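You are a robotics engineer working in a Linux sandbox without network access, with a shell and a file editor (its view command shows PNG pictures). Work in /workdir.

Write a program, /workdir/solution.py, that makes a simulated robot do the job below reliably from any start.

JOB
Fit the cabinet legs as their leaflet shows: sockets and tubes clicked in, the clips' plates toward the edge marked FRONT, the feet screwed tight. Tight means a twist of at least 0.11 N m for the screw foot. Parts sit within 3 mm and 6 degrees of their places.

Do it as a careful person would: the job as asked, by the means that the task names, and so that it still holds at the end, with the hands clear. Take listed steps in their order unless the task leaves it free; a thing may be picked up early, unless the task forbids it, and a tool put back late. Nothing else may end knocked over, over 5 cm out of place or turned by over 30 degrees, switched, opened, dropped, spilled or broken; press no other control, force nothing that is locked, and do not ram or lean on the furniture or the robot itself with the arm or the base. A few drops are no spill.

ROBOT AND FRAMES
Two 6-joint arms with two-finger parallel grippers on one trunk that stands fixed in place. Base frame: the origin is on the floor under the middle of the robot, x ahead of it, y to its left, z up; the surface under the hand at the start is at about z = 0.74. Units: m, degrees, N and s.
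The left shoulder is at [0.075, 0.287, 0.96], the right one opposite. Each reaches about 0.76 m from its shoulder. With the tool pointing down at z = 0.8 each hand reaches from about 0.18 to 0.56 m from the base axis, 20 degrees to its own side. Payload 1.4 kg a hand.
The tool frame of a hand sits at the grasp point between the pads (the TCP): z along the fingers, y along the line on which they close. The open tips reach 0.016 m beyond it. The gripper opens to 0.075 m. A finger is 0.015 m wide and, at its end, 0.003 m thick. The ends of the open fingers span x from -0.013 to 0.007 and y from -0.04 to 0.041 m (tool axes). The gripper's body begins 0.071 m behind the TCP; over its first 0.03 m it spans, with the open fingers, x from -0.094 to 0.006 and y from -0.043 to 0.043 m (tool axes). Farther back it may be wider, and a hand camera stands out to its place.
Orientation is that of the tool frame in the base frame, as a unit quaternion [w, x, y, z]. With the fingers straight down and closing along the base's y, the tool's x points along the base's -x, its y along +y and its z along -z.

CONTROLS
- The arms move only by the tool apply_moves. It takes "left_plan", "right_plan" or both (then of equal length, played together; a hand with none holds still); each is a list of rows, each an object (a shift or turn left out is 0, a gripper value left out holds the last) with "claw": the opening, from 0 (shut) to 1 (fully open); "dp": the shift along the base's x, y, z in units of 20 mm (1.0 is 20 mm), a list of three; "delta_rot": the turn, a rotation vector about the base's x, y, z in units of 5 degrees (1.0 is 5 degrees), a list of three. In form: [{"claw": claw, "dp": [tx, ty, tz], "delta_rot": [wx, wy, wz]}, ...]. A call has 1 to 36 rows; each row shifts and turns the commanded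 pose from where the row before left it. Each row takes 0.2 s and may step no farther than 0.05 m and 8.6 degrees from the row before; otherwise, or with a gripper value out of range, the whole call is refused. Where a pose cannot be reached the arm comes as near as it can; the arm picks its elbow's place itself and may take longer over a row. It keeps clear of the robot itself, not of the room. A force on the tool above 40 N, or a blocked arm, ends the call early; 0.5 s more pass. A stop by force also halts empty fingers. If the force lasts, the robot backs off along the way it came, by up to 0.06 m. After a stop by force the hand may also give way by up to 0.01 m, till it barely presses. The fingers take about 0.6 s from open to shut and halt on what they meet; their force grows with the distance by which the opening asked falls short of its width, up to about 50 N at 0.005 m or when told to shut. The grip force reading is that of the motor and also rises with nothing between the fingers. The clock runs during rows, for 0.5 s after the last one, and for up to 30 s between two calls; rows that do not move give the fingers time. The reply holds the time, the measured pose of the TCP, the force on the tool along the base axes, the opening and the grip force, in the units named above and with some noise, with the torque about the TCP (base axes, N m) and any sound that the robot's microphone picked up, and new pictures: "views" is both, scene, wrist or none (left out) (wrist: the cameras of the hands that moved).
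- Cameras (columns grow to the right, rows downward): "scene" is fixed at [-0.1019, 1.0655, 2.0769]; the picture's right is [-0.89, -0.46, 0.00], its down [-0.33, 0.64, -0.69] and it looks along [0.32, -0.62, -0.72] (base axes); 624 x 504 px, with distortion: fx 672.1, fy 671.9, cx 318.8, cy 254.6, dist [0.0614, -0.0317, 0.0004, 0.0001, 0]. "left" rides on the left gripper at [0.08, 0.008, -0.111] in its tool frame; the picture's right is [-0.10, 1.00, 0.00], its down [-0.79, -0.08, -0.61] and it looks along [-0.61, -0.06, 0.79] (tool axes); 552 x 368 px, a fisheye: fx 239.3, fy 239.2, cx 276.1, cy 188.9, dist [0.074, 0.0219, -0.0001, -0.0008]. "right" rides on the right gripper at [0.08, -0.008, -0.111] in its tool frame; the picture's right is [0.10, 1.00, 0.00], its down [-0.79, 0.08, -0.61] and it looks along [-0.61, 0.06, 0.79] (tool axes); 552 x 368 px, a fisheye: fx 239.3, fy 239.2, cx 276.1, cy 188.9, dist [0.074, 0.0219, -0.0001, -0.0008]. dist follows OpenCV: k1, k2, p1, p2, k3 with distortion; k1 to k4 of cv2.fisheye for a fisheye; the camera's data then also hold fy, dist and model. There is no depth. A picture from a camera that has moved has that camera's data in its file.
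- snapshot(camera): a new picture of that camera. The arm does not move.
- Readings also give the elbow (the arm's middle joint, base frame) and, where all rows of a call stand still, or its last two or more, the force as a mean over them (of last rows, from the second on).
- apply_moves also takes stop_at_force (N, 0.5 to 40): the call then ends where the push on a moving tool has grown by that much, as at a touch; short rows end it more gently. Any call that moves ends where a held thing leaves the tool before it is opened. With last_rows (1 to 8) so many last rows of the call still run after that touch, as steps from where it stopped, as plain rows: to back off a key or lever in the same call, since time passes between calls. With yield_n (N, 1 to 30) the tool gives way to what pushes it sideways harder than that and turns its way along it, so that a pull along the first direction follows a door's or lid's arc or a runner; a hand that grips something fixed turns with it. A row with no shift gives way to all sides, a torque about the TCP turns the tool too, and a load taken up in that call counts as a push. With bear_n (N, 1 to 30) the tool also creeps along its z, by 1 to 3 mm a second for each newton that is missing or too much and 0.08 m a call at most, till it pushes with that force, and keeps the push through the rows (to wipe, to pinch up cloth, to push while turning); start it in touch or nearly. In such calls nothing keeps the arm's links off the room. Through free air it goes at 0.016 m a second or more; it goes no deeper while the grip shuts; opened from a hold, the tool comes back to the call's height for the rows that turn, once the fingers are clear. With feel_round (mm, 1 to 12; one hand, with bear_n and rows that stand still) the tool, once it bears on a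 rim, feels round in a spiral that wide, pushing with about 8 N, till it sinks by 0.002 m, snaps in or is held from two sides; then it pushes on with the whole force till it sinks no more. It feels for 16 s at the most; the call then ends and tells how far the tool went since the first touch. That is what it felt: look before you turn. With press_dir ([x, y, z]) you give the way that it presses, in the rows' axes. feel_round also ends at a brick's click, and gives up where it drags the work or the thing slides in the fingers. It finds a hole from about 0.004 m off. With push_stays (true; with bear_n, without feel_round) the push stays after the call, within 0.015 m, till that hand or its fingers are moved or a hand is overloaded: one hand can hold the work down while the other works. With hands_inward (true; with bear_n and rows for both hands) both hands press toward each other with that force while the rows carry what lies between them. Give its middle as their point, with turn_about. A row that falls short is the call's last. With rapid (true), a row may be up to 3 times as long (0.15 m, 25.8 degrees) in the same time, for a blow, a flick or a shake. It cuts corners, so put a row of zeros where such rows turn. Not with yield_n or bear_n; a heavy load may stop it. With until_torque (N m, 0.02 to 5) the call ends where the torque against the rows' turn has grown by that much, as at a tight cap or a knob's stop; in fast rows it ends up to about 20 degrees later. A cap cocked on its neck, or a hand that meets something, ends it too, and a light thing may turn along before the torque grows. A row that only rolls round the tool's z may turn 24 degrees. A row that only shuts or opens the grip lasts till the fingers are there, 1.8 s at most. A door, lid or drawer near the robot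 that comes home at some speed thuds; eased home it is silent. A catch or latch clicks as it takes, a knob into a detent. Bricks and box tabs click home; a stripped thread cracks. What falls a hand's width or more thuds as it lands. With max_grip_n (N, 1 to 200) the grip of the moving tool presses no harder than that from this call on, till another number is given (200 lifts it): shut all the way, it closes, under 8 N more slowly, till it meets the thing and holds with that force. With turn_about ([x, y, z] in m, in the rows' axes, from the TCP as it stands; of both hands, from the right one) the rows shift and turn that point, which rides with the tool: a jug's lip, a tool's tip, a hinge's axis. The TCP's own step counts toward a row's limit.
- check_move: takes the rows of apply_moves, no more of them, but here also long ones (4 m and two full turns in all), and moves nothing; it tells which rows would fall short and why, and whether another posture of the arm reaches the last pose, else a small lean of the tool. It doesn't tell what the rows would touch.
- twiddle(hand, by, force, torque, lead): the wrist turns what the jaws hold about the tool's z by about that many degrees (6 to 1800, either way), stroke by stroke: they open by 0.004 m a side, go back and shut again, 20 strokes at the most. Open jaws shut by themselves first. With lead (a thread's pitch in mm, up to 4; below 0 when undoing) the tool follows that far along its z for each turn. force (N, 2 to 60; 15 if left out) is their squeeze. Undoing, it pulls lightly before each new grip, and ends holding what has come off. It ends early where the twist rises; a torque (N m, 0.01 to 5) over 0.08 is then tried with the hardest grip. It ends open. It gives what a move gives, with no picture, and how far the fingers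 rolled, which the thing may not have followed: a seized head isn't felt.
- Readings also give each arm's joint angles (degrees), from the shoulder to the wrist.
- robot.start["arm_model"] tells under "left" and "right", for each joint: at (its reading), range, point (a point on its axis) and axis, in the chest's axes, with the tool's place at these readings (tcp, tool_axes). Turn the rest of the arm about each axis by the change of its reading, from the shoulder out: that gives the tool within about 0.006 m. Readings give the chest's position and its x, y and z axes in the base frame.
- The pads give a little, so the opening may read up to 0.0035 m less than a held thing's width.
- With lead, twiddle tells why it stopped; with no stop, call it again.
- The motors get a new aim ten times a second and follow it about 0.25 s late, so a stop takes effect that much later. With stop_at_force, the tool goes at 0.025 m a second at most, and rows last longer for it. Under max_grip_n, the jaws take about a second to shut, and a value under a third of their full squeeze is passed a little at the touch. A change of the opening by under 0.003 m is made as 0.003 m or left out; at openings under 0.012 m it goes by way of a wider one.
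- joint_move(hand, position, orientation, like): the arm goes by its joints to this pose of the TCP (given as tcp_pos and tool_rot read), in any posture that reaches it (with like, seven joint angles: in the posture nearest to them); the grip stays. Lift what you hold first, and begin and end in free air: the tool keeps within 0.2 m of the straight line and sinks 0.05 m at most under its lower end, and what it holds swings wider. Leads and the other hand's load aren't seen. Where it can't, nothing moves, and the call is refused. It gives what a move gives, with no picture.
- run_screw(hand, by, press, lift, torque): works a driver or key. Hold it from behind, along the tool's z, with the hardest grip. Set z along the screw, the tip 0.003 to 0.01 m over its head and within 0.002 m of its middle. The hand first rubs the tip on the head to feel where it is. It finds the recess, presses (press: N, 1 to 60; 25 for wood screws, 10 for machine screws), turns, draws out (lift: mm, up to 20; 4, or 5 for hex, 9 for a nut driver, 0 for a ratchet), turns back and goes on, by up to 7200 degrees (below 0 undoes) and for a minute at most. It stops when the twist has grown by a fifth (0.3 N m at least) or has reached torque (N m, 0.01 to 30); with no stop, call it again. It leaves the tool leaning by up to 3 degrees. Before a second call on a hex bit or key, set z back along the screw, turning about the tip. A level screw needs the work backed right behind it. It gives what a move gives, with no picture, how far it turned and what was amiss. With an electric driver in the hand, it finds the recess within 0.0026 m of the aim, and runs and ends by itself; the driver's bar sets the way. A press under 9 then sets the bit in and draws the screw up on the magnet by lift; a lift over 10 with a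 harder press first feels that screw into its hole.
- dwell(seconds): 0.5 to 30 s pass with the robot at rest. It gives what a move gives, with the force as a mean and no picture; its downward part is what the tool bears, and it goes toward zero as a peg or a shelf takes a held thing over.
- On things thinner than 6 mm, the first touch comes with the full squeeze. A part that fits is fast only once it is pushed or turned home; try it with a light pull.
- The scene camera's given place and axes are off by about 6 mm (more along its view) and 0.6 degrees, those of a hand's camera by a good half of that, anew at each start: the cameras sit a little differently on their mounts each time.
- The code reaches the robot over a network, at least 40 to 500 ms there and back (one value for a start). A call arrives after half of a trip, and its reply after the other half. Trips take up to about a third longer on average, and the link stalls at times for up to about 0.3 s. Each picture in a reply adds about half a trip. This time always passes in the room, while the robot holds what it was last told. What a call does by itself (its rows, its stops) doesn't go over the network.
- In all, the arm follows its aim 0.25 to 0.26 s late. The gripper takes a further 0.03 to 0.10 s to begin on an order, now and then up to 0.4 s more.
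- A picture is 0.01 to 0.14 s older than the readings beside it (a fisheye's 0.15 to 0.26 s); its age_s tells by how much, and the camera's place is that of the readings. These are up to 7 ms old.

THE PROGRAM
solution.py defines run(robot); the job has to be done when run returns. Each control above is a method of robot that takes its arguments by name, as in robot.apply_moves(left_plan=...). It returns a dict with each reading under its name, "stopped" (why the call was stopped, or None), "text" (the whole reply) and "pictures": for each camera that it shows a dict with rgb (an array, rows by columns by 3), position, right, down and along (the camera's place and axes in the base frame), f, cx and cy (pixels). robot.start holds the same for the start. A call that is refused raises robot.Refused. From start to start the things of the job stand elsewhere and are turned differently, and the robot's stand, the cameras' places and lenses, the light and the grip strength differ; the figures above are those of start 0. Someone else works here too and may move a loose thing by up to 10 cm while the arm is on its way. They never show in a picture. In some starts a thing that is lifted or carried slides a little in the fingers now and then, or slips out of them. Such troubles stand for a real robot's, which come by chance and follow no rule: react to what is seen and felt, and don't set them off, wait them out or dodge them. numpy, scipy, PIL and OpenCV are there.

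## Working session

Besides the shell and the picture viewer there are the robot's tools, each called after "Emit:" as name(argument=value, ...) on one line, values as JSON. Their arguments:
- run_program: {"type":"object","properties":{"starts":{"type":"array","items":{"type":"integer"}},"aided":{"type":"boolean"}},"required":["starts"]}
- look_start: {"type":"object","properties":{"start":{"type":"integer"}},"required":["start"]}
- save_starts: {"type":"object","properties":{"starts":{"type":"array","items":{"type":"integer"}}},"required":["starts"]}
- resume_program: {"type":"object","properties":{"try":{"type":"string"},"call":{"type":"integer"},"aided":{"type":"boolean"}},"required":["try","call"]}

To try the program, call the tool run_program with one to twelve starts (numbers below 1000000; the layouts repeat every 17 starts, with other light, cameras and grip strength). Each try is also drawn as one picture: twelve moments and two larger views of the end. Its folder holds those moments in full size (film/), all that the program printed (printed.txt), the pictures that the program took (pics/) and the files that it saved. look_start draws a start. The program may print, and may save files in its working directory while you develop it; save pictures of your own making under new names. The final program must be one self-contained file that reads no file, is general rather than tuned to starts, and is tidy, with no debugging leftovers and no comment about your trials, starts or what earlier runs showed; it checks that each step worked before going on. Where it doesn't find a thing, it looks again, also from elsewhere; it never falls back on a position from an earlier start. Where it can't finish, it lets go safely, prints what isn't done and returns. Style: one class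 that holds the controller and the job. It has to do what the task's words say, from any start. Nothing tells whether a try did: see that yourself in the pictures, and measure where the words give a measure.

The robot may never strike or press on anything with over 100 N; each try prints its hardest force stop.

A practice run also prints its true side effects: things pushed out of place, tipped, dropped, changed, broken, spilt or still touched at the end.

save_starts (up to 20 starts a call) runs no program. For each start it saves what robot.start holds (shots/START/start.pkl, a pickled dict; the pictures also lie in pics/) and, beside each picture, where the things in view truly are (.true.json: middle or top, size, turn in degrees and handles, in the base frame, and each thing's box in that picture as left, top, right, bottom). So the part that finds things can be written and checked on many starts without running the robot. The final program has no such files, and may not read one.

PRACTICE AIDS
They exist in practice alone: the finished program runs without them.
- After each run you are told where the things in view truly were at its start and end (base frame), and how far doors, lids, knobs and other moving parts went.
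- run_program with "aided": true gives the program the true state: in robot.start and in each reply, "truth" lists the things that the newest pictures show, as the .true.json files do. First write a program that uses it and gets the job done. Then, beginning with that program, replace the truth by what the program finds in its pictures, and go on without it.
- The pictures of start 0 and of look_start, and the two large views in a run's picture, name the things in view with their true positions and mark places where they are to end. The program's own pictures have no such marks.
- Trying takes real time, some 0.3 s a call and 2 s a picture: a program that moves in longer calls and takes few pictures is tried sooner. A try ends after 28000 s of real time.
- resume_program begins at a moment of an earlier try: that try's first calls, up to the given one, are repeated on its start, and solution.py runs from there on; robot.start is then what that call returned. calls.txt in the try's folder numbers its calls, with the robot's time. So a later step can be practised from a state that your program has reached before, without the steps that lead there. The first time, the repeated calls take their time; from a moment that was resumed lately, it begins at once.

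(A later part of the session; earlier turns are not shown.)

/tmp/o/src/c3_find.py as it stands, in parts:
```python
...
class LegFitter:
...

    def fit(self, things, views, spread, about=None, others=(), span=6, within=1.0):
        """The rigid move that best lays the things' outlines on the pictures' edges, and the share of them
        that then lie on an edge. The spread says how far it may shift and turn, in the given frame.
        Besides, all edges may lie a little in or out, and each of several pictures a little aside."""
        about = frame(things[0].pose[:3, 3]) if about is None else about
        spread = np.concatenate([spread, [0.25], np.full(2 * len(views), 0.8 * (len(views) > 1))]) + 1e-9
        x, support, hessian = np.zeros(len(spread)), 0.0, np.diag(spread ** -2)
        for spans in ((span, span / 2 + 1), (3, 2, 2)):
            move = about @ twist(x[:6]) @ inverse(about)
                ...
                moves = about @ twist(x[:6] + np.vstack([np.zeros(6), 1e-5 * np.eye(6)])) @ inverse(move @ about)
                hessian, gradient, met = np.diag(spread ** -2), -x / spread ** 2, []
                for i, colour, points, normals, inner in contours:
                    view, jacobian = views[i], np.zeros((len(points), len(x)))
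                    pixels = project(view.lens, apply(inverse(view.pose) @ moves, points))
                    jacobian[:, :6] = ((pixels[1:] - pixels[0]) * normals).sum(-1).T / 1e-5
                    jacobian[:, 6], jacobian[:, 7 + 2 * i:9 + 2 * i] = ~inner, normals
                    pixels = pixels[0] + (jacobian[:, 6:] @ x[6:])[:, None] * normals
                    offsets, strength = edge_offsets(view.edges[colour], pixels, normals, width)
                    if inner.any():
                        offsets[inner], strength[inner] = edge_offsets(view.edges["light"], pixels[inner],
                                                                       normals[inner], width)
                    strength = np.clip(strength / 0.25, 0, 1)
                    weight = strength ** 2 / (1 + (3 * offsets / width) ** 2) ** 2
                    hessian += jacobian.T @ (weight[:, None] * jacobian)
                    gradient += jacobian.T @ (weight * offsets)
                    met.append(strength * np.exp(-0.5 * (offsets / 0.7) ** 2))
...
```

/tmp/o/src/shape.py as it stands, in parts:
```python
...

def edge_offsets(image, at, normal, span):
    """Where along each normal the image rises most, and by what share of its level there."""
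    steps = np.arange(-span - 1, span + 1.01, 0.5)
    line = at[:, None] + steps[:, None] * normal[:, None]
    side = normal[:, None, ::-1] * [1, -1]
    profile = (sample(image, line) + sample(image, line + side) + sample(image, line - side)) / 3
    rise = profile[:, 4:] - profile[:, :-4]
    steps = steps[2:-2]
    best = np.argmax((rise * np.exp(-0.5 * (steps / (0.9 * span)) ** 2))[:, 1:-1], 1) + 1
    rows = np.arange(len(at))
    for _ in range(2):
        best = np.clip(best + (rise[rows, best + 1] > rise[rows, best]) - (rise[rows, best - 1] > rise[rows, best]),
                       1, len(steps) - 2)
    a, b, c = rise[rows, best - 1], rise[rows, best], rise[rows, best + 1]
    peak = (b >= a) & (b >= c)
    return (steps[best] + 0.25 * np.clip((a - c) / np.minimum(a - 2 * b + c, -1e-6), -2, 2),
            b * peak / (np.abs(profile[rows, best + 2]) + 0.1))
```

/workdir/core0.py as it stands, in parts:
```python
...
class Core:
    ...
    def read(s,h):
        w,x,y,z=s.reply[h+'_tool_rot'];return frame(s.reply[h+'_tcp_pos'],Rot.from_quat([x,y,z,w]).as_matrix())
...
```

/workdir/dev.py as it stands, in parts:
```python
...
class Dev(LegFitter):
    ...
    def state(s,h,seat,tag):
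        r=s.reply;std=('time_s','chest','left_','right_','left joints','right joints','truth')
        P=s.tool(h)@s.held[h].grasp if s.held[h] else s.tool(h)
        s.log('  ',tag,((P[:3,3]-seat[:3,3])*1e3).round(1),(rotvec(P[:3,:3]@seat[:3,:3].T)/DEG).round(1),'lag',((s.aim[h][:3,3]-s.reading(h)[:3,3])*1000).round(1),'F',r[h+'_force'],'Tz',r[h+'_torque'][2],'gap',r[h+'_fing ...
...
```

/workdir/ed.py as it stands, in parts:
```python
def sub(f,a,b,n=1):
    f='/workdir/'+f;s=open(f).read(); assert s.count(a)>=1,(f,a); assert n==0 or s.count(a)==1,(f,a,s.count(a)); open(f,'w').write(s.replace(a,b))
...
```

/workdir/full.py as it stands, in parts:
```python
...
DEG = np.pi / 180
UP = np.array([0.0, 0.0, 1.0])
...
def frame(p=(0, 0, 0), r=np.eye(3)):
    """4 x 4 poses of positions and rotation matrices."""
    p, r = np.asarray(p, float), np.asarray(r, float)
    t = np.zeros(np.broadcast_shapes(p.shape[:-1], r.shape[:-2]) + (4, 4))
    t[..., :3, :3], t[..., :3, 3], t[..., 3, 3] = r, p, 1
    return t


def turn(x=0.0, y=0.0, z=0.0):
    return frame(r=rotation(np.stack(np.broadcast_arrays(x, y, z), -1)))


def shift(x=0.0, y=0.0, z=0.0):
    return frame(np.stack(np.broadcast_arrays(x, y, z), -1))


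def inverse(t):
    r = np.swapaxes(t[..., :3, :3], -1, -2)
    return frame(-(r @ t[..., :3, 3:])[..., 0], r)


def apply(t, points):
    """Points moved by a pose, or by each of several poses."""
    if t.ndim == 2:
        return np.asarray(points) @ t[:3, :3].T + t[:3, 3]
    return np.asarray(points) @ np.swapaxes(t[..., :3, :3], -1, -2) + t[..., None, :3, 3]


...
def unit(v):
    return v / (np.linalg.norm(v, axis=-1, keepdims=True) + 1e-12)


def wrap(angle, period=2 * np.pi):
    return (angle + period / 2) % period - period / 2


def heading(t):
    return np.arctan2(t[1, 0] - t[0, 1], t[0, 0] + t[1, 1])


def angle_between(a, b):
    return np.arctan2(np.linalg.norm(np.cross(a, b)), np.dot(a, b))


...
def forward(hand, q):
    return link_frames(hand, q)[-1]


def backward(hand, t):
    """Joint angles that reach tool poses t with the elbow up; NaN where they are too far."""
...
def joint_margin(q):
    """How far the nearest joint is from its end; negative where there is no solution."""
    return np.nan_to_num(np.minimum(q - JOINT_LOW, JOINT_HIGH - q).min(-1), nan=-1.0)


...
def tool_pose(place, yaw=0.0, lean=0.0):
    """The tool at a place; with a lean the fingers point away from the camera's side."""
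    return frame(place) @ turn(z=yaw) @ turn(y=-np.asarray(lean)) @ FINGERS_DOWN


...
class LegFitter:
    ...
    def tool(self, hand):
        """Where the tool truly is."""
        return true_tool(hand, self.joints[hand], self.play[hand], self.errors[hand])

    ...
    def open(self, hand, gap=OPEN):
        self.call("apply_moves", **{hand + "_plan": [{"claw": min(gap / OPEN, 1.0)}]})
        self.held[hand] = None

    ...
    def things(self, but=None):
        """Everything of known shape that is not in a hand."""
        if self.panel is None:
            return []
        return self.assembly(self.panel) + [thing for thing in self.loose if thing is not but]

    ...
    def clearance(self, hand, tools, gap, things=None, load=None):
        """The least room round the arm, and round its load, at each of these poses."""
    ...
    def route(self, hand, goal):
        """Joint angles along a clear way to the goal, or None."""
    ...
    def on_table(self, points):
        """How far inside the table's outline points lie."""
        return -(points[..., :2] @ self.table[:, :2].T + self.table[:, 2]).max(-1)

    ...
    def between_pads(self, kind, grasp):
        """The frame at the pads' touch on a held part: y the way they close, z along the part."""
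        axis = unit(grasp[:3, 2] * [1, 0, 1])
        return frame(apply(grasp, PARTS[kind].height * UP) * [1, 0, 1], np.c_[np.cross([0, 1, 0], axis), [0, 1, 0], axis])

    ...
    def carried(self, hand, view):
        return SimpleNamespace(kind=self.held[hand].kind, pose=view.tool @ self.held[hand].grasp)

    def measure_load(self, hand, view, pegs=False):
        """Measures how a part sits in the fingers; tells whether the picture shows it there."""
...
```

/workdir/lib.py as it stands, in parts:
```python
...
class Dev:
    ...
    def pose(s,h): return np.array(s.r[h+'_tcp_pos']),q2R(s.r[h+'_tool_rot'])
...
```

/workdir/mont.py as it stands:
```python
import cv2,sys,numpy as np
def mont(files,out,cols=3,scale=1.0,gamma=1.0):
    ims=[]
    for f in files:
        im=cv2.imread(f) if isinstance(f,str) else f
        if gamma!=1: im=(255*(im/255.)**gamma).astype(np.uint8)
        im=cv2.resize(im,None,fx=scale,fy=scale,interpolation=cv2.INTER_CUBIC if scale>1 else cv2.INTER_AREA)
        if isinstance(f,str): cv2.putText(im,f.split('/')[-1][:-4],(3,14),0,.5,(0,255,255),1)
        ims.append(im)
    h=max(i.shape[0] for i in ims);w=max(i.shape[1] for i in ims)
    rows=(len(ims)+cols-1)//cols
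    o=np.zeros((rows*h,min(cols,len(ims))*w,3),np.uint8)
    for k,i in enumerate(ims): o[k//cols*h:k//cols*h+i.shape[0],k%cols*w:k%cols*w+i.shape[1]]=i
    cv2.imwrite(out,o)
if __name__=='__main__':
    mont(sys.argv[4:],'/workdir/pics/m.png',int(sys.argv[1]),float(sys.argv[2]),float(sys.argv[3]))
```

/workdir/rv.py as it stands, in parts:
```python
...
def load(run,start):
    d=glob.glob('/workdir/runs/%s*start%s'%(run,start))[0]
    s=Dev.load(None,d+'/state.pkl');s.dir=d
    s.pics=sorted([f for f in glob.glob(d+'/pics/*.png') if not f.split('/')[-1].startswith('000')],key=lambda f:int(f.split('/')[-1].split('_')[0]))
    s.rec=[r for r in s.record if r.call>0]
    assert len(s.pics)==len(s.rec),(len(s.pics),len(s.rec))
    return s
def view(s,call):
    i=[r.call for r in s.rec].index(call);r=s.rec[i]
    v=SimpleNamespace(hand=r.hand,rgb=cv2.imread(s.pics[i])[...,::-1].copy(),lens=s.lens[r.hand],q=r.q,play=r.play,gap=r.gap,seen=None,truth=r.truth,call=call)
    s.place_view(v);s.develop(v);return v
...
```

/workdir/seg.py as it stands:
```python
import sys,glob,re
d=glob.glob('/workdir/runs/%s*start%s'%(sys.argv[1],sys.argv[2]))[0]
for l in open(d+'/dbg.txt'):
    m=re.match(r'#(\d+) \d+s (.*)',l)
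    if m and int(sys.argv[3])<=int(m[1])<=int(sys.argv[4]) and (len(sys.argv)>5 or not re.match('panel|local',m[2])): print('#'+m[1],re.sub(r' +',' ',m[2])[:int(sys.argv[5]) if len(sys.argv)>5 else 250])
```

View /workdir/pics/m.png

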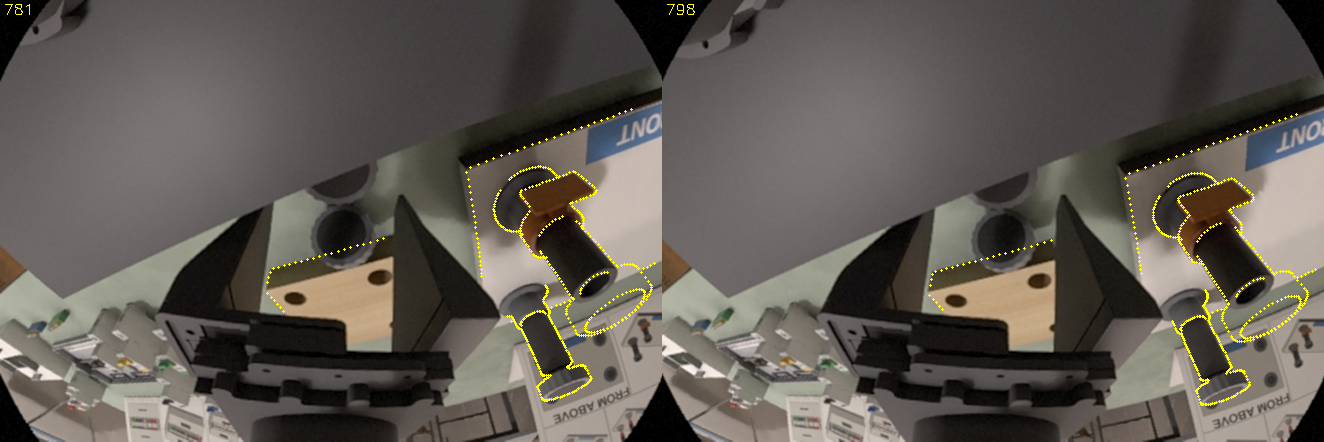

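```bash
cd /workdir && cat > st4.py <<'E'
from rv import *
s=load('033','62')
r=[r for r in s.rec if r.call==271][0]
print(r.q/DEG,r.tool[:3,3],r.gap)
print([ (t.kind,t.pose[:3,3].round(3)) for t in s.loose])
print([(t['name'],t['centre']) for t in r.truth])
s.loose=[t for t in s.loose if t.kind!='socket']
h='left';s.joints[h]=r.q;s.aim[h]=forward(h,r.q);s.reply=dict(s.reply);s.reply['left_finger_gap']=r.gap
sock=shift(0.7736,0.2672,0.7404+RISE)
s.held[h]=SimpleNamespace(kind='socket',grasp=inverse(r.tool)@sock)
print('room at start',s.clearance(h,r.tool[None],r.gap,load=s.held[h]), joint_margin(r.q)/DEG)
for d in [(0,0,.02),(0,0,.05),(-.02,0,0),(-.05,0,0),(-.05,0,.05),(-.1,0,.05),(-.1,0,0)]:
    T=shift(*d)@r.tool;print(d,s.clearance(h,T[None],r.gap,load=s.held[h]),backward(h,T)/DEG)
im=np.clip((s.heights-.74)/.31*255,0,255).astype(np.uint8)
im=cv2.cvtColor(im,cv2.COLOR_GRAY2BGR);im[s.on_table(MAP)>0,1]|=64
for t in s.things()+[SimpleNamespace(kind='socket',pose=sock)]:
    for p in apply(t.pose,SURFACES[t.kind]):
        i,j=((p-MAP_CORNER)[:2]/CELL).round().astype(int)
        if 0<=i<150 and 0<=j<280: im[i,j]=(0,0,255)
cv2.imwrite('pics/m.png',cv2.resize(im[::-1,::-1],None,fx=4,fy=4,interpolation=cv2.INTER_NEAREST))
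import time
for k in range(5):
    goal=shift(0.3457,-0.1337,0.778)@turn(z=-1+.3*k)@inverse(s.held[h].grasp)
    t=time.time();w=s.route(h,goal);print(backward(h,goal)/DEG,s.clearance(h,goal[None],r.gap,load=s.held[h]),w and len(w),time.time()-t)
E
python3 st4.py
```

```text
[ 1.0791 81.0816 29.565  14.4338 95.2554  3.8128] [0.7678 0.2679 0.806 ] 0.0362
[('block', array([ 0.427, -0.345,  0.741])), ('tube', array([0.525, 0.123, 0.742])), ('tube', array([0.498, 0.299, 0.757])), ('clip', array([0.357, 0.246, 0.74 ])), ('clip', array([0.331, 0.176, 0.74 ])), ('foot', array([ 0.381, -0.377,  0.747])), ('tube', array([0.403, 0.151, 0.756])), ('foot', array([ 0.322, -0.481,  0.741])), ('foot', array([ 0.307, -0.332,  0.741])), ('foot', array([ 0.447, -0.499,  0.74 ])), ('tube', array([0.442, 0.296, 0.741])), ('socket', array([0.762, 0.212, 0.742]))]
[('cabinet floor panel', [0.424, -0.061, 0.749]), ('plinth clip', [0.339, 0.258, 0.751]), ('plinth clip', [0.317, 0.19, 0.751]), ('leg socket', [0.759, 0.298, 0.788]), ('leg tube', [0.52, 0.144, 0.782]), ('screw foot', [0.397, -0.362, 0.766]), ('leg socket', [0.35, 0.064, 0.768]), ('leg tube', [0.495, 0.278, 0.756]), ('screw foot', [0.342, -0.468, 0.759]), ('leg socket', [0.494, 0.065, 0.768]), ('leg tube', [0.42, 0.203, 0.756]), ('screw foot', [0.467, -0.481, 0.759]), ('leg socket', [0.495, -0.186, 0.768]), ('leg tube', [0.431, 0.314, 0.782]), ('screw foot', [0.321, -0.32, 0.759]), ('green lever breaker', [0.425, -0.54, 0.778])]
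room at start [0.0354] -3.4349840500820346
(0, 0, 0.02) [0.053] [-1.6907 78.8349 29.0544 14.9241 94.2295  1.3925]
(0, 0, 0.05) [0.053] [-1.6907 78.3132 23.2928 21.2074 94.2295  1.3925]
(-0.02, 0, 0) [0.0354] [-1.7498 70.8343 49.9183  2.0584 94.1798  1.3604]
(-0.05, 0, 0) [0.0354] [-1.8465 62.2415 67.3749 -6.8091 94.0986  1.3079]
(-0.05, 0, 0.05) [0.058] [-1.8465 57.0685 65.3191  0.4197 94.0986  1.3079]
(-0.1, 0, 0.05) [0.0437] [-2.0338 45.8203 86.6164 -9.6365 93.9411  1.2062]
(-0.1, 0, 0) [0.0083] [ -2.0338  51.9094  88.3172 -17.4265  93.9411   1.2062]
[-54.2204  36.7033 117.973  -31.5797  98.2294   4.0001] [0.02] None 2.0503928661346436
[-59.4625  36.7652 117.7495 -31.1598  79.3936  -8.2382] [0.02] None 2.0381526947021484
[-64.1957  38.5419 112.5698 -23.1603  61.4928 -21.747 ] [0.02] None 1.9802782535552979
[-67.6988  42.5067 101.7589  -5.8523  46.265  -39.2494] [0.009] 3 1.7280843257904053
[-69.6853  50.5793  82.6129  24.1217  35.8558 -64.0471] [0.0066] None 1.954817533493042
```

View /workdir/pics/m.png

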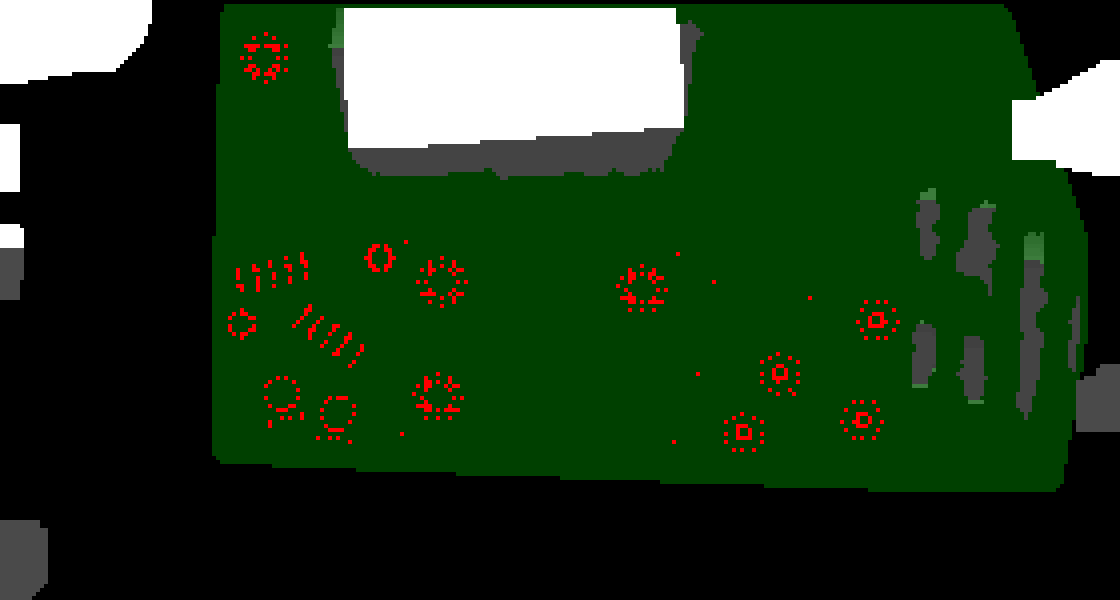

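```bash
cd /workdir && python3 seg.py 033 67 100 420 170 | grep -v "panel\|push" | sed 's/lag.*F/F/; s/gap.*//' | head -90
```

```text
#102 load 0.56 1.3 -2.8 -1.9 -0.3 -0.1 0.0
#102 pegs 0.56 0.0
#104 load 0.49 0.1 -0.2 -0.1 -0.3 0.0 -0.0
#106  start [-0.4 -0. 12.3] [-0.1 0.1 0.2] F [-4.5, -1.0, -0.1] Tz 0.02 
#107  offered [-0.7 0.9 4.7] [ 0.2 0.3 -0.1] F [-0.6, -0.5, 6.9] Tz 0.02 
#108 load 0.56 -0.1 0.2 -0.1 0.1 0.1 0.0
#108  MISFIT socket [-0.4 1.8 4.9] [ 1.4 -3.6] -0.2
#114 INSPECT socket 0 0.71 0.1 -0.0 -1.5 0.1 0.1 0.0
#114 plan socket 1 left 0.4 30
#118 pick left socket [0.5169 0.2772 0.7398] 0.61 0.4 0.6 -0.4 0.1 -0.1 -0.0
#120 lowered [-0.3 -0.1 -0.2]
#123 load 0.65 2.5 -1.6 -0.8 0.2 -0.1 -0.0
#123 pegs 0.48 0.0
#125 load 0.58 0.5 0.1 -0.1 0.3 -0.3 0.0
#132  start [ 1. -0.8 11.8] [ 0. -0.1 -0.1] F [-6.4, 5.7, -0.1] Tz -0.03 
#133  offered [0.2 0.9 6.4] [ 0.2 -0.2 -0. ] F [3.3, -3.0, 13.3] Tz -0.02 
#134 load 0.55 -0.2 -0.2 0.1 -0.1 0.0 -0.0
#134  MISFIT socket [-0.1 0.3 7.8] [-1. -1.] -0.0
#137  start [ 1.1 1. 12.1] [ 0.1 -0.1 0. ] F [-6.5, 5.1, 0.0] Tz -0.03 
#138  offered [0.5 1.4 6.5] [ 0.2 -0.1 -0.1] F [2.4, -3.9, 12.8] Tz 0.01 
#139 load 0.56 -0.1 -0.2 0.1 -0.2 0.1 0.0
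#139  MISFIT socket [0.1 0.2 8. ] [-0.7 -1. ] -0.3
#146  start [ 1.2 1. 11.7] [-0. 0. -0.] F [-6.7, 5.8, 0.7] Tz -0.04 
#147  offered [1.2 1.1 6.5] [0. 0. 0.] F [2.8, -3.5, 13.5] Tz -0.01 
#148 load 0.55 0.0 -0.0 0.0 -0.0 -0.0 -0.0
#148  MISFIT socket [0.8 0.2 8. ] [-0. -1.] -0.1
#154  start [ 0.8 2.1 12.2] [0.1 0. 0. ] F [2.3, -2.9, -0.2] Tz -0.01 
#155  offered [0.5 2.2 6.3] [ 0.3 -0.1 -0.2] F [0.3, -1.4, 11.0] Tz 0.12 
#156 load 0.56 0.1 0.0 -0.0 -0.1 -0.0 -0.0
#156  MISFIT socket [0.2 1.6 7.8] [-0.8 0.2] -0.2
#163  start [ 1.4 1.9 11.2] [-0.1 -0.1 0. ] F [6.6, -5.4, -2.5] Tz -0.02 
#164  offered [2.6 1.8 6.9] [-0.1 -0.6 0. ] F [3.4, -5.1, 10.6] Tz 0.03 
#165 load 0.54 -0.0 0.0 -0.0 -0.1 -0.0 -0.0
#165  MISFIT socket [1.9 0.1 8. ] [ 1.1 -1.1] -0.2
#170  start [ 0.7 1.7 11.8] [-0. 0. -0.] F [-1.3, 1.0, -3.4] Tz -0.02 
#171  offered [0.8 1.3 6.6] [-0. 0. -0.] F [-0.8, -0.4, 10.2] Tz -0.01 
#172 load 0.58 -0.0 -0.0 -0.0 -0.1 0.1 0.0
#172  MISFIT socket [0.6 0.9 7.7] [-0.4 -0.6] 0.1
#177  start [ 0.4 1.1 11.3] [ 0.1 -0. 2.9] F [3.5, -2.5, -2.2] Tz 0.04 
#178  offered [1.2 0.6 6.6] [-0. -0.2 2.8] F [-5.6, 4.7, 8.5] Tz 0.09 
#179 load 0.59 -0.3 -0.2 0.2 0.2 -0.0 0.0
#179  MISFIT socket [ 0.4 -0.6 8. ] [-0.4 -1.8] 2.8
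#181  start [ 0.5 1.8 11.3] [ 0.1 -0.1 1.2] F [6.5, -6.1, -2.2] Tz 0.05 
#182  offered [-0.3 2.4 7.1] [ 0.1 -0.1 1.2] F [-5.5, 3.7, 8.5] Tz 0.01 
#183 load 0.56 0.0 -0.1 0.0 -0.0 0.0 -0.0
#183  MISFIT socket [-1.4 1.5 8. ] [-2.2 0.3] 1.1
#186  start [ 2.2 2.4 12.6] [-0.1 -0.2 2. ] F [0.8, -0.8, 1.8] Tz 0.03 
#187  offered [2.2 2.4 6.6] [-0. -0.1 2. ] F [-1.2, -0.5, 12.0] Tz 0.04 
#188 load 0.58 -0.1 -0.1 0.1 0.1 0.0 0.0
#188  MISFIT socket [1.5 0.9 8.1] [ 0.8 -0.2] 2.0
#196  start [ 4.2 2.6 10.8] [ 0.1 -0. 2.4] F [-1.6, 1.8, 0.0] Tz -0.04 
#197  offered [3.7 3. 6.8] [0.2 0.1 2.5] F [2.5, -3.0, 12.2] Tz -0.12 
#198 load 0.56 -0.2 -0.2 0.1 0.0 0.0 0.0
#198  MISFIT socket [3.1 2. 8.3] [2.6 1.1] 2.4
#206  start [ 3.7 0.3 13. ] [-0.2 -0.2 2. ] F [-2.1, 2.2, -1.4] Tz 0.01 
#207  offered [4.3 2.1 7.2] [ 0.2 -0.6 2.2] F [-4.4, 2.4, 9.7] Tz 0.06 
#208 load 0.53 0.2 0.1 -0.0 -0.0 -0.1 -0.0
#208  MISFIT socket [3.6 0.9 8.3] [3.1 0.1] 1.9
#216  start [ 1.3 -1.6 11.3] [ 0. -0. -0.2] F [4.4, -3.5, -1.6] Tz 0.01 
#217  offered [ 1.9 -1.2 6.9] [-0. -0.2 -0.5] F [-3.8, 3.4, 10.1] Tz 0.01 
#218 load 0.54 0.2 0.1 -0.2 -0.3 0.1 -0.0
#218  MISFIT socket [ 2.1 -1. 8. ] [ 1.3 -2.3] -0.6
#221 load 0.54 0.1 0.1 -0.0 -0.1 -0.2 -0.0
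#224  start [ 0.2 0. 12.1] [ 0. 0. -0.] F [-3.5, 3.8, 0.7] Tz 0.02 
#225  offered [0.4 0.2 6.6] [ 0. -0.1 -0. ] F [1.6, -3.8, 12.3] Tz -0.05 
#226 load 0.55 -0.0 -0.0 -0.1 -0.1 0.1 0.0
#226  MISFIT socket [-0.1 -0.5 8. ] [-0.9 -1.7] -0.2
#232  start [ 0.2 1.1 11.6] [ 0. 0. -0.1] F [-4.5, 4.3, -0.2] Tz -0.05 
#233  offered [1.4 0.6 6.9] [-0. -0.1 -0.1] F [-5.7, 4.9, 8.6] Tz -0.03 
#234 load 0.54 0.1 0.1 -0.0 0.1 -0.0 -0.0
#234  MISFIT socket [1. 0.7 7.9] [ 0.1 -0.7] -0.2
#240  start [ 0.5 1.2 11.7] [-0.1 -0.1 -0. ] F [5.1, -3.8, -1.1] Tz -0.04 
#241  offered [0. 2.5 6.5] [ 0.2 -0. -0.1] F [-7.2, 4.4, 9.0] Tz -0.01 
#242 load 0.55 0.0 0.1 -0.1 -0.1 0.1 0.0
#242  MISFIT socket [-1.2 1.2 8. ] [-2. -0.] -0.4
#247  start [ 1. 1. 12.7] [ 0.2 0.1 -0.1] F [-1.6, 1.5, 1.5] Tz -0.01 
#248  offered [0.3 2.4 6.3] [0.3 0.2 0. ] F [1.4, -3.3, 12.9] Tz -0.05 
#249 load 0.56 -0.1 -0.1 0.1 0.0 -0.0 -0.0
#249  MISFIT socket [-0.5 1.4 8. ] [-1.3 0.2] -0.1
#257  start [ 1.6 0.5 12.3] [-0. 0. 0.1] F [-3.8, 4.0, 1.8] Tz -0.01 
#258  offered [2.8 2.5 6.8] [ 0.4 -0.6 -0.1] F [2.7, -4.1, 11.5] Tz 0.02 
#259 load 0.52 0.0 -0.0 -0.0 -0.1 0.1 -0.0
#259  MISFIT socket [2.1 0.7 8.1] [ 1.3 -0.5] -0.3
#267  start [ 0.3 1.1 11. ] [ 0.1 0.2 -0.1] F [-1.6, 0.3, -2.2] Tz 0.04 
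#268  offered [2.6 2.5 4.7] [ 0.6 -0.5 -0.2] F [-5.9, 5.2, 4.6] Tz -0.14 
#269 load 0.56 0.3 0.6 0.0 1.4 -0.9 -0.0
#269  MISFIT socket [1.9 2.5 5.5] [-1.1 -1.9] -0.6
#278 INSPECT socket 1 0.64 0.2 -0.2 -1.2 0.1 -0.0 0.0
#278 plan socket 2 left 0.5 30
#281 pick left socket [0.5247 0.1868 0.741 ] 0.51 1.4 2.1 0.4 -0.0 -0.4 -0.0
```

```bash
cd /workdir && python3 seg.py 033 62 128 165 170 | sed 's/lag.*F/F/; s/gap.*//' | tail -22;  python3 seg.py 033 64 210 256 170 | sed 's/lag.*F/F/; s/gap.*//' | tail -32; ls runs/033_start62/o | awk -F_ '$1==144 || $1==142'; ls runs/033_start64/o | awk -F_ '$1==235 || $1==233'
```

```text
#130  start [-0.3 0. 13.1] [ 0.1 0. -0.1] F [5.7, -2.0, -1.5] Tz 0.06 
#131  offered [ 0. -0.6 6.5] [-0.2 -0.1 -0.2] F [-8.1, 3.7, 9.4] Tz -0.21 
#132 load 0.52 0.5 1.9 2.5 4.6 -1.4 0.0
#132 panel 0.88 [-1. 0.1 -1.7 0.1 -0.3 0.2]
#132  MISFIT socket [ 1.7 2.7 10.6] [0.9 0.5] 0.0
#140  start [-0.9 0.6 12.4] [-0.1 -0.1 0.1] F [5.1, -1.1, -1.5] Tz -0.05 
#141  offered [-0.7 0.3 10.3] [-0.2 -0.2 0.1] F [0.1, 3.3, 15.4] Tz -0.17 
#142 load 0.0 0.0 0.0 0.0 0.0 0.0 0.0
#143 SECOND LOOK
#144 load 0.0 0.0 0.0 0.0 0.0 0.0 0.0
#144 PANEL UNSEEN
#147 load 0.56 0.7 -0.4 -1.5 0.3 0.3 -0.0
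#149  put [ 0.4 -1.8 2.2] [-0.3 -0.3 -0. ] F [-6.4, 6.9, 9.2] Tz -0.01 
#164 panel 0.89 [ 2.1 -1.2 -0.4 -0. 0.1 0.1]
#164 search 0.17 6 {'socket': 0, 'tube': 0, 'foot': 0, 'clip': 0, 'block': 0}
#164 plan socket 1 left 0.4 30
#210  push 34 [1. 0.7 2.6] [ 0.3 -0.2 0.6] F [-2.4, 5.5, 6.6] Tz 0.1 
#211 load 0.57 -0.2 -0.0 0.1 -0.0 0.1 0.0
#211 panel 0.82 [-0.8 0.9 -1.3 -0.2 -0.2 0.1]
#211  MISFIT socket [1.9 0.6 2.5] [-6.8 -3.8] -0.2
#215 load 0.7 1.4 -0.4 -0.3 -0.1 -0.3 -0.0
#220  put [ 0.6 0.8 -1.4] [-0.2 -0.2 -0. ] F [0.9, -1.9, 4.3] Tz -0.01 
#222 plan socket 1 right 0.4 30
#226 pick right socket [0.4124 0.0168 0.7578] 0.71 -1.2 1.2 -0.2 -0.0 -0.1 -0.0
#228 lowered [ 0.4 -0.5 0.4]
#231 load 0.63 1.6 -0.3 -0.1 -0.0 -0.5 0.0
#231 pegs 0.51 0.0
#233 load 0.66 1.0 -0.9 -1.0 -0.2 -0.0 0.0
#233 panel 0.3 [ 1.2 6.6 4.4 0.6 -0.2 -0.3]
#234 SECOND LOOK
#235 load 0.67 0.2 -0.2 -0.2 0.1 0.2 -0.0
#235 panel 0.3 [ 1.1 9.3 3.8 0.6 -0.4 -1. ]
#235 PANEL UNSEEN
#237 load 0.6 0.2 -1.1 0.3 -0.6 -0.1 0.0
#239  put [-0.8 -1.4 -1.6] [-0.3 0.3 0.1] F [-2.5, -0.6, 6.2] Tz -0.03 
#254 panel 0.06 [-0. 0.6 -1.1 0.2 -0.2 -0.6]
#254 panel 0.84 [-3.4 -1.4 0.3 0.1 0.1 -0.1]
#254 search 0.17 6 {'socket': 0, 'tube': 0, 'foot': 0, 'clip': 0, 'block': 0}
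#254 plan socket 1 left 0.4 30
142_15.png
144_16.png
144_17.png
233_42.png
235_43.png
235_44.png
```

```bash
cd /workdir && cat > st5.py <<'E'
import glob,re,numpy as np,collections
D=collections.defaultdict(list)
for d in sorted(glob.glob('runs/028*')+glob.glob('runs/033*')):
    L=[l.split() for l in open(d+'/dbg.txt')]
    last=None
    for w in L:
        if len(w)>9 and w[2]=='load': last=(w[0],[float(x) for x in w[3:10]])
        if len(w)>3 and w[2]=='MISFIT' and last: D[w[3]].append((d[5:],last[0],last[1]))
for k,v in D.items():
    a=np.array([x[2] for x in v]);t=np.hypot(a[:,4],a[:,5]);p=np.linalg.norm(a[:,1:4],axis=1)
    print(k,len(a),'support',np.percentile(a[:,0],[0,10,50]),'tilt',np.percentile(t,[50,90,97,100]).round(1),'shift',np.percentile(p,[50,90,97,100]).round(1))
    print([ (x[0],x[1],x[2][0],round(tt,1),round(pp,1)) for x,tt,pp in zip(v,t,p) if tt>1.5 or pp>1.5])
E
python3 st5.py | sed 's/np.float64//g'
```

```text
socket 168 support [0.4  0.52 0.56] tilt [0.2 0.9 1.7 5. ] shift [0.3 0.8 1.3 3.2]
[('028_start58', '#173', 0.57, (1.7), (0.9)), ('028_start58', '#230', 0.48, (2.5), (2.7)), ('028_start60', '#187', 0.54, (1.9), (0.9)), ('033_start62', '#132', 0.52, (4.8), (3.2)), ('033_start64', '#123', 0.56, (0.4), (2.3)), ('033_start65', '#266', 0.4, (5.0), (2.3)), ('033_start67', '#269', 0.56, (1.7), (0.7)), ('033_start67', '#307', 0.47, (2.0), (0.9))]
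tube 51 support [0.54 0.67 0.72] tilt [0.2 0.6 0.7 0.7] shift [0.4 0.7 1.1 2.5]
[('028_start57', '#249', 0.54, (0.1), (2.5))]
clip 47 support [0.45  0.516 0.61 ] tilt [0.1 0.6 1.  1.7] shift [0.2 0.5 0.8 1.1]
[('033_start63', '#465', 0.67, (1.7), (0.6))]
foot 48 support [0.62  0.657 0.775] tilt [ 0.2  0.7  1.  11.5] shift [0.2 0.4 0.6 5.9]
[('028_start60', '#642', 0.66, (11.5), (5.9))]
```

```bash
cd /workdir && python3 - <<'E'
from ed import *
sub('src/shape.py','''def edge_offsets(image, at, normal, span):
    """Where along each normal the image rises most, and by what share of its level there."""''','''def edge_offsets(image, at, normal, span, either=False):
    """Where along each normal the image rises most, or changes most either way, and by what share of its level."""''')
sub('src/shape.py','''    rise = profile[:, 4:] - profile[:, :-4]
''','''    rise = profile[:, 4:] - profile[:, :-4]
    rise = np.abs(rise) if either else rise
''')
sub('src/c3_find.py','others=(), span=6, within=1.0):','others=(), span=6, within=1.0, either=False):')
sub('src/c3_find.py','edge_offsets(view.edges[colour], pixels, normals, width)','edge_offsets(view.edges[colour], pixels, normals, width, either)')
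E
python3 build.py; cat > st6.py <<'E'
from rv import *
import re
res=[]
for run,st in [('028',58),('028',60),('033',62),('033',65),('033',67)]:
    s=load(run,st);L=[l.split() for l in open(s.dir+'/dbg.txt')]
    s.fitted={};s.loose=[];grasp=None
    for i,w in enumerate(L):
        if w[2]=='plan' and len(w)>7:
            if w[3]!='socket': break
            lean=float(w[7])*DEG;hand=w[5];grasp=tool_pose(0.03*UP,0,lean)@shift(-0.001,0,-0.007);grasp=inverse(grasp)
        if w[2]=='load' and grasp is not None:
            v=view(s,int(w[0][1:]));pressed=any(x[2]=='MISFIT' and x[0]==w[0] for x in L[i:i+3]) or L[i-1][2] in('offered','push') 
            s.held[hand]=SimpleNamespace(kind='socket',grasp=grasp);s.panel=shift(5,5,0)
            if not pressed:
                s.measure_load(hand,v);grasp=s.held[hand].grasp
            else:
                part=s.carried(hand,v);about=v.tool@s.between_pads('socket',grasp);o=[]
                for either,span,spread in((False,5,[0.0015, 0.001, 0.0015, 0.008, 0.04, 0]),(True,3,[0.0007, 0.0005, 0.0007, 0.005, 0.02, 0]),(True,5,[0.0015, 0.001, 0.0015, 0.008, 0.04, 0])):
                    m,sup=s.fit([part],[v],spread,about,[],span,either=either)
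                    p=m@part.pose;o+=[sup,np.linalg.norm((p-part.pose)[:3,3])*1e3,angle_between(p[:3,2],part.pose[:3,2])/DEG]
                res.append(o)
                if max(o[1],o[2],o[4],o[5])>1.3: print(run,st,w[0],np.round(o,2))
print(np.percentile(res,[0,10,50,90,97,100],axis=0).round(2))
E
time python3 st6.py | grep -v " load "
```

```text
028 58 #173 [0.57 0.58 1.35 0.62 0.65 0.99 0.62 1.13 1.43]
028 60 #187 [0.55 1.11 1.5  0.62 0.86 1.09 0.63 1.49 1.55]
033 62 #97 [0.41 0.44 1.68 0.38 0.25 0.56 0.41 0.44 1.68]
033 62 #113 [0.36 1.06 1.37 0.35 0.38 0.59 0.36 1.03 1.34]
033 62 #188 [0.24 0.25 1.96 0.22 0.28 0.1  0.23 0.52 0.17]
033 65 #266 [0.44 1.74 2.19 0.4  0.88 1.64 0.59 1.9  3.72]
033 65 #276 [0.49 1.18 2.39 0.6  0.96 2.06 0.63 1.28 2.68]
033 65 #278 [0.51 0.59 0.14 0.6  0.82 1.92 0.66 1.1  2.67]
033 67 #269 [0.48 0.48 1.34 0.53 0.49 0.95 0.53 0.69 1.48]
033 67 #307 [0.46 0.76 2.37 0.48 0.83 1.77 0.5  1.02 2.38]
[[0.04 0.05 0.02 0.06 0.02 0.   0.07 0.02 0.01]
 [0.39 0.13 0.11 0.38 0.07 0.08 0.42 0.09 0.14]
 [0.54 0.48 0.4  0.6  0.21 0.24 0.61 0.4  0.33]
 [0.61 1.08 1.35 0.68 0.65 0.97 0.69 1.13 1.54]
 [0.65 1.19 2.16 0.71 0.86 1.75 0.71 1.48 2.67]
 [0.67 1.74 2.39 0.73 0.96 2.06 0.73 1.9  3.72]]
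real	0m7.960s
user	0m7.455s
sys	0m0.539s
```

```bash
cd /workdir && cat mis.py; python3 - <<'E'
from rv import *
s=load('033',67)
for r in s.rec:
    if r.call in (134,139,148,156,165,172,179,183,188,198,226,234,259,269):
        print(r.call,[{k:v for k,v in t.items() if k not in('box','size','name','handles')} for t in r.truth if 'panel' in t['name'] or ('socket' in t['name'] and t['centre'][2]>.769)])
E
```

```text
import sys,glob,re,numpy as np
R={}
for d in sorted(glob.glob('/workdir/runs/%s*'%sys.argv[1])):
    try: L=open(d+'/dbg.txt').read().splitlines()
    except FileNotFoundError: continue
    for i,l in enumerate(L):
        if 'MISFIT' in l and any('offered' in x for x in L[i-5:i]):
            k=l.split('MISFIT')[1].split()[0];v=[np.array(x.split(),float) for x in re.findall(r'\[([^\]]*)\]',l)]
            o=[x for x in L[i-5:i] if 'offered' in x][-1];ov=np.array(re.findall(r'\[([^\]]*)\]',o)[0].split(),float)
            st=[x for x in L[i-7:i] if ' start ' in x];sv=np.array(re.findall(r'\[([^\]]*)\]',st[-1])[0].split(),float) if st else ov*0
            nxt=L[i+1].split()[2]
            R.setdefault(k,[]).append((v[0][2],np.hypot(*v[0][:2]),ov[2],np.hypot(*(ov-sv)[:2]),nxt!='start'))
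for k,r in R.items():
    print(k);r=sorted(r)
    for e in(True,False): print('  in ' if e else '  out',' '.join('%.1f/%.1f/%.1f'%a[:3] for a in r if a[4]==e))
    print('  drift',np.percentile([a[3] for a in r],[25,50,75,95]).round(1))
134 [{'centre': [0.382, -0.05, 0.749], 'yaw': 90.0, 'tilt': 0, 'foot_top_z': [0.74, 0.758]}, {'centre': [0.452, 0.072, 0.777], 'yaw': 0.0, 'tilt': 0, 'foot_top_z': [0.758, 0.796]}]
139 [{'centre': [0.382, -0.05, 0.749], 'yaw': 90.0, 'tilt': 0, 'foot_top_z': [0.74, 0.758]}, {'centre': [0.452, 0.073, 0.777], 'yaw': 0.0, 'tilt': 0, 'foot_top_z': [0.758, 0.796]}]
148 [{'centre': [0.382, -0.05, 0.749], 'yaw': 90.0, 'tilt': 0, 'foot_top_z': [0.74, 0.758]}, {'centre': [0.453, 0.072, 0.777], 'yaw': 0.0, 'tilt': 0, 'foot_top_z': [0.758, 0.796]}]
156 [{'centre': [0.382, -0.05, 0.749], 'yaw': 90.0, 'tilt': 0, 'foot_top_z': [0.74, 0.758]}, {'centre': [0.452, 0.074, 0.777], 'yaw': 0.0, 'tilt': 0, 'foot_top_z': [0.758, 0.796]}]
165 [{'centre': [0.382, -0.05, 0.749], 'yaw': 90.0, 'tilt': 0, 'foot_top_z': [0.74, 0.758]}, {'centre': [0.453, 0.072, 0.777], 'yaw': 0.0, 'tilt': 1, 'foot_top_z': [0.758, 0.796]}]
172 [{'centre': [0.382, -0.05, 0.749], 'yaw': 90.0, 'tilt': 0, 'foot_top_z': [0.74, 0.758]}, {'centre': [0.452, 0.073, 0.777], 'yaw': 1.0, 'tilt': 0, 'foot_top_z': [0.758, 0.796]}]
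179 [{'centre': [0.382, -0.05, 0.749], 'yaw': 90.0, 'tilt': 0, 'foot_top_z': [0.74, 0.758]}, {'centre': [0.452, 0.072, 0.777], 'yaw': 3.0, 'tilt': 0, 'foot_top_z': [0.758, 0.796]}]
183 [{'centre': [0.382, -0.05, 0.749], 'yaw': 90.0, 'tilt': 0, 'foot_top_z': [0.74, 0.758]}, {'centre': [0.451, 0.074, 0.777], 'yaw': 2.0, 'tilt': 0, 'foot_top_z': [0.758, 0.796]}]
188 [{'centre': [0.382, -0.05, 0.749], 'yaw': 90.0, 'tilt': 0, 'foot_top_z': [0.74, 0.758]}, {'centre': [0.454, 0.074, 0.777], 'yaw': 3.0, 'tilt': 0, 'foot_top_z': [0.758, 0.796]}]
198 [{'centre': [0.382, -0.05, 0.749], 'yaw': 90.0, 'tilt': 0, 'foot_top_z': [0.74, 0.758]}, {'centre': [0.456, 0.075, 0.777], 'yaw': 3.0, 'tilt': 0, 'foot_top_z': [0.758, 0.796]}]
226 [{'centre': [0.382, -0.05, 0.749], 'yaw': 90.0, 'tilt': 0, 'foot_top_z': [0.74, 0.758]}, {'centre': [0.452, 0.072, 0.777], 'yaw': 0.0, 'tilt': 0, 'foot_top_z': [0.758, 0.796]}]
234 [{'centre': [0.382, -0.05, 0.749], 'yaw': 90.0, 'tilt': 0, 'foot_top_z': [0.74, 0.758]}, {'centre': [0.453, 0.073, 0.777], 'yaw': 0.0, 'tilt': 0, 'foot_top_z': [0.758, 0.796]}]
259 [{'centre': [0.382, -0.05, 0.749], 'yaw': 90.0, 'tilt': 0, 'foot_top_z': [0.74, 0.758]}, {'centre': [0.454, 0.073, 0.777], 'yaw': 0.0, 'tilt': 1, 'foot_top_z': [0.758, 0.797]}]
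269 [{'centre': [0.382, -0.05, 0.749], 'yaw': 90.0, 'tilt': 0, 'foot_top_z': [0.74, 0.758]}, {'centre': [0.453, 0.074, 0.775], 'yaw': 0.0, 'tilt': 2, 'foot_top_z': [0.754, 0.795]}]
```

```bash
cd /workdir && cat > st7.py <<'E'
from rv import *
import re
out={}
for d in sorted(glob.glob('runs/028*')+glob.glob('runs/033*')):
    try: s=Dev.load(None,d+'/state.pkl')
    except FileNotFoundError: continue
    rec={r.call:r for r in s.record};L=open(d+'/dbg.txt').read().splitlines();grp=0
    for i,l in enumerate(L):
        if ' plan ' in l: grp+=1
        if 'MISFIT' in l and any('offered' in x for x in L[i-5:i]):
            k=l.split('MISFIT')[1].split()[0];v=[np.array(x.split(),float) for x in re.findall(r'\[([^\]]*)\]',l)]
            r=rec[int(l.split()[0][1:])];P=[t for t in r.truth if 'panel' in t['name']]
            if not P: continue
            P=frame(P[0]['centre'])@turn(z=P[0]['yaw']*DEG);legs=apply(P,np.c_[LEGS,np.zeros(4)])
            C=[t for t in r.truth if k in t['name']]
            if not C or k=='clip': continue
            C=min(C,key=lambda t:np.linalg.norm(np.array(t['centre'])-r.tool[:3,3]));c=np.array(C['centre'])
            off=(c-legs)[:,:2];off=off[np.linalg.norm(off,axis=1).argmin()]*1e3
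            fw=unit(-r.tool[:2,0]);R=np.array([fw,[-fw[1],fw[0]]])
            stuck=v[0][2]>{'socket':7,'tube':20.5,'foot':16}[k]
            if stuck: out.setdefault(k,{}).setdefault((d[5:],grp,r.hand,round(np.arctan2(-r.tool[2,0],-r.tool[2,2])/DEG)),[]).append(np.r_[R@(off-v[1]),np.linalg.norm(off),v[0][2],C['yaw']-heading(P)/DEG])
for k,g in out.items():
    print(k)
    for key,a in g.items():
        a=np.array(a);print('  ',key,len(a),'bias fw,side',a[:,:2].mean(0).round(1),'h %.1f'%a[:,3].mean(),'true off',np.sort(a[:,2]).round(1)[:5], 'yaw %.0f'%wrap(a[0,4],90) if k=='socket' else '')
E
python3 st7.py
```

```text
socket
   ('028_start56', 1, 'right', 30) 1 bias fw,side [-0.1 -0.7] h 8.7 true off [2.2] yaw -0
   ('028_start56', 3, 'right', 30) 4 bias fw,side [-1.5  1. ] h 8.7 true off [2.  2.2 2.2 2.8] yaw -1
   ('028_start56', 3, 'right', 29) 1 bias fw,side [-0.7  0.9] h 8.8 true off [3.2] yaw 3
   ('028_start56', 3, 'right', 32) 1 bias fw,side [-1.5  1. ] h 8.9 true off [1.] yaw 5
   ('028_start56', 3, 'right', 33) 1 bias fw,side [-1.4  1. ] h 9.0 true off [3.2] yaw -7
   ('028_start56', 4, 'right', 30) 4 bias fw,side [-2.7 -1.8] h 8.5 true off [3.  3.6 4.1 4.1] yaw -0
   ('028_start57', 2, 'left', 30) 1 bias fw,side [-1.3  1.9] h 8.3 true off [4.5] yaw 2
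   ('028_start57', 4, 'left', 30) 1 bias fw,side [-1.4  2. ] h 8.3 true off [3.7] yaw -0
   ('028_start58', 3, 'right', 31) 2 bias fw,side [-1.6 -1.6] h 7.9 true off [3.  5.7] yaw -3
   ('028_start58', 3, 'right', 30) 1 bias fw,side [-2.  -1.7] h 8.4 true off [2.2] yaw -3
   ('028_start58', 3, 'right', 29) 4 bias fw,side [-2.  -1.7] h 8.6 true off [2.  2.2 3.2 3.6] yaw 1
   ('028_start59', 1, 'left', 29) 12 bias fw,side [-0.9  0.2] h 8.3 true off [0.  1.  1.4 1.4 1.4] yaw -2
   ('028_start59', 1, 'left', 28) 3 bias fw,side [-0.7  0. ] h 8.3 true off [1.4 1.4 1.4] yaw -1
   ('028_start59', 1, 'left', 30) 1 bias fw,side [-1.5  0.2] h 8.2 true off [1.] yaw -5
   ('028_start59', 4, 'right', 29) 1 bias fw,side [-1.6  0. ] h 8.0 true off [4.2] yaw -0
   ('028_start59', 5, 'right', 30) 2 bias fw,side [-1.  2.] h 8.3 true off [2.2 2.2] yaw -1
   ('028_start60', 1, 'right', 29) 1 bias fw,side [-0.3  1. ] h 7.3 true off [1.] yaw -0
   ('028_start60', 1, 'right', 28) 2 bias fw,side [-2.8  0.6] h 9.1 true off [2.6 2.9] yaw -1
   ('028_start60', 1, 'right', 27) 1 bias fw,side [-1.9  0.6] h 8.8 true off [2.6] yaw 2
   ('028_start60', 2, 'right', 30) 1 bias fw,side [-0.9 -0. ] h 8.7 true off [1.6] yaw 1
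   ('028_start60', 5, 'left', 30) 2 bias fw,side [-0.6  0.6] h 8.2 true off [2.4 2.9] yaw 1
   ('028_start60', 6, 'left', 52) 1 bias fw,side [-6.1  1.8] h 10.2 true off [6.8] yaw -0
   ('028_start61', 2, 'right', 30) 1 bias fw,side [ 0.6 -0.8] h 8.4 true off [3.2] yaw -0
   ('028_start61', 3, 'left', 29) 12 bias fw,side [-0.5 -0.5] h 8.4 true off [1.  1.4 1.4 1.4 2. ] yaw -1
   ('028_start61', 3, 'left', 30) 2 bias fw,side [-0.6 -0.5] h 8.2 true off [2.8 2.8] yaw -0
   ('028_start61', 3, 'left', 28) 2 bias fw,side [-0.1 -0.3] h 8.4 true off [1.  3.2] yaw -4
   ('028_start61', 4, 'right', 30) 2 bias fw,side [-1.7 -0.8] h 8.2 true off [2.  3.2] yaw -1
   ('028_start61', 5, 'right', 31) 4 bias fw,side [-0.  -1.4] h 8.4 true off [1.4 2.  2.2 6.3] yaw 1
   ('033_start62', 1, 'left', 30) 1 bias fw,side [-0.3 -0.7] h 9.0 true off [1.4] yaw 3
   ('033_start62', 1, 'left', 31) 1 bias fw,side [-0.2 -1.1] h 9.4 true off [1.4] yaw 2
   ('033_start62', 1, 'left', 32) 2 bias fw,side [-0.7 -0.7] h 10.2 true off [1. 3.] yaw 2
   ('033_start62', 2, 'left', 30) 1 bias fw,side [ 1.  -0.3] h 8.6 true off [1.] yaw 2
   ('033_start63', 2, 'left', 30) 3 bias fw,side [-0.8  0.6] h 7.5 true off [2.2 2.2 2.8] yaw -0
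   ('033_start63', 3, 'right', 30) 1 bias fw,side [-0.7 -1.9] h 8.0 true off [3.6] yaw -0
   ('033_start63', 4, 'left', 30) 1 bias fw,side [-0.5  0.6] h 8.4 true off [3.2] yaw 2
   ('033_start65', 1, 'left', 30) 3 bias fw,side [-1.   1.3] h 8.3 true off [1.6 2.7 5.9] yaw 1
   ('033_start65', 2, 'right', 30) 3 bias fw,side [-0.7  0.3] h 8.4 true off [2.8 3.4 3.8] yaw -2
   ('033_start65', 4, 'left', 29) 1 bias fw,side [-2.4  1.6] h 8.2 true off [4.9] yaw 1
   ('033_start65', 5, 'right', 44) 1 bias fw,side [ 2.7 -0.3] h 7.2 true off [4.8] yaw -3
   ('033_start66', 1, 'right', 30) 1 bias fw,side [-0.1  0.3] h 8.0 true off [2.] yaw -2
   ('033_start67', 2, 'left', 30) 16 bias fw,side [-1.9  0.3] h 8.0 true off [1.  2.  2.2 2.2 2.8] yaw 0
   ('033_start67', 2, 'left', 31) 1 bias fw,side [-1.9  0.4] h 8.1 true off [2.] yaw 0
   ('033_start67', 3, 'left', 30) 1 bias fw,side [-0.6 -0.8] h 7.8 true off [4.5] yaw 0
   ('033_start67', 4, 'right', 18) 1 bias fw,side [-0.2 -0.8] h 7.6 true off [2.2] yaw 0
   ('033_start67', 4, 'right', 19) 1 bias fw,side [ 0.  -0.4] h 7.9 true off [2.2] yaw 0
tube
   ('028_start57', 8, 'left', 30) 1 bias fw,side [-1.5 -0. ] h 23.8 true off [3.8] 
   ('028_start59', 8, 'left', 10) 1 bias fw,side [1.1 0.2] h 22.1 true off [2.] 
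   ('033_start63', 6, 'left', 10) 1 bias fw,side [-0.8 -0.1] h 21.5 true off [3.2] 
   ('033_start63', 7, 'left', 20) 3 bias fw,side [ 1.  -0.4] h 23.0 true off [2.  2.2 3.6] 
   ('033_start63', 8, 'left', 9) 1 bias fw,side [1.2 0.1] h 21.7 true off [3.] 
foot
   ('028_start57', 21, 'right', 8) 3 bias fw,side [1.7 2.3] h 19.4 true off [11.3 13.8 16.3] 
   ('028_start57', 21, 'right', 6) 2 bias fw,side [0.7 0.7] h 20.0 true off [13.9 15.3] 
   ('028_start57', 21, 'right', 7) 3 bias fw,side [0.6 0.1] h 20.3 true off [ 7.3  9.3 12.3] 
   ('028_start57', 21, 'right', 9) 1 bias fw,side [-0.2 -0.4] h 19.2 true off [2.4] 
   ('028_start58', 14, 'right', 9) 1 bias fw,side [-0.3 -0.6] h 19.0 true off [3.2] 
   ('028_start60', 22, 'left', 8) 1 bias fw,side [0.5 0.6] h 19.8 true off [3.] 
   ('033_start63', 29, 'right', 0) 1 bias fw,side [-1.8 -0.1] h 18.7 true off [3.2] 
   ('033_start66', 17, 'right', 20) 1 bias fw,side [-0.1  1. ] h 19.2 true off [2.4] 
```

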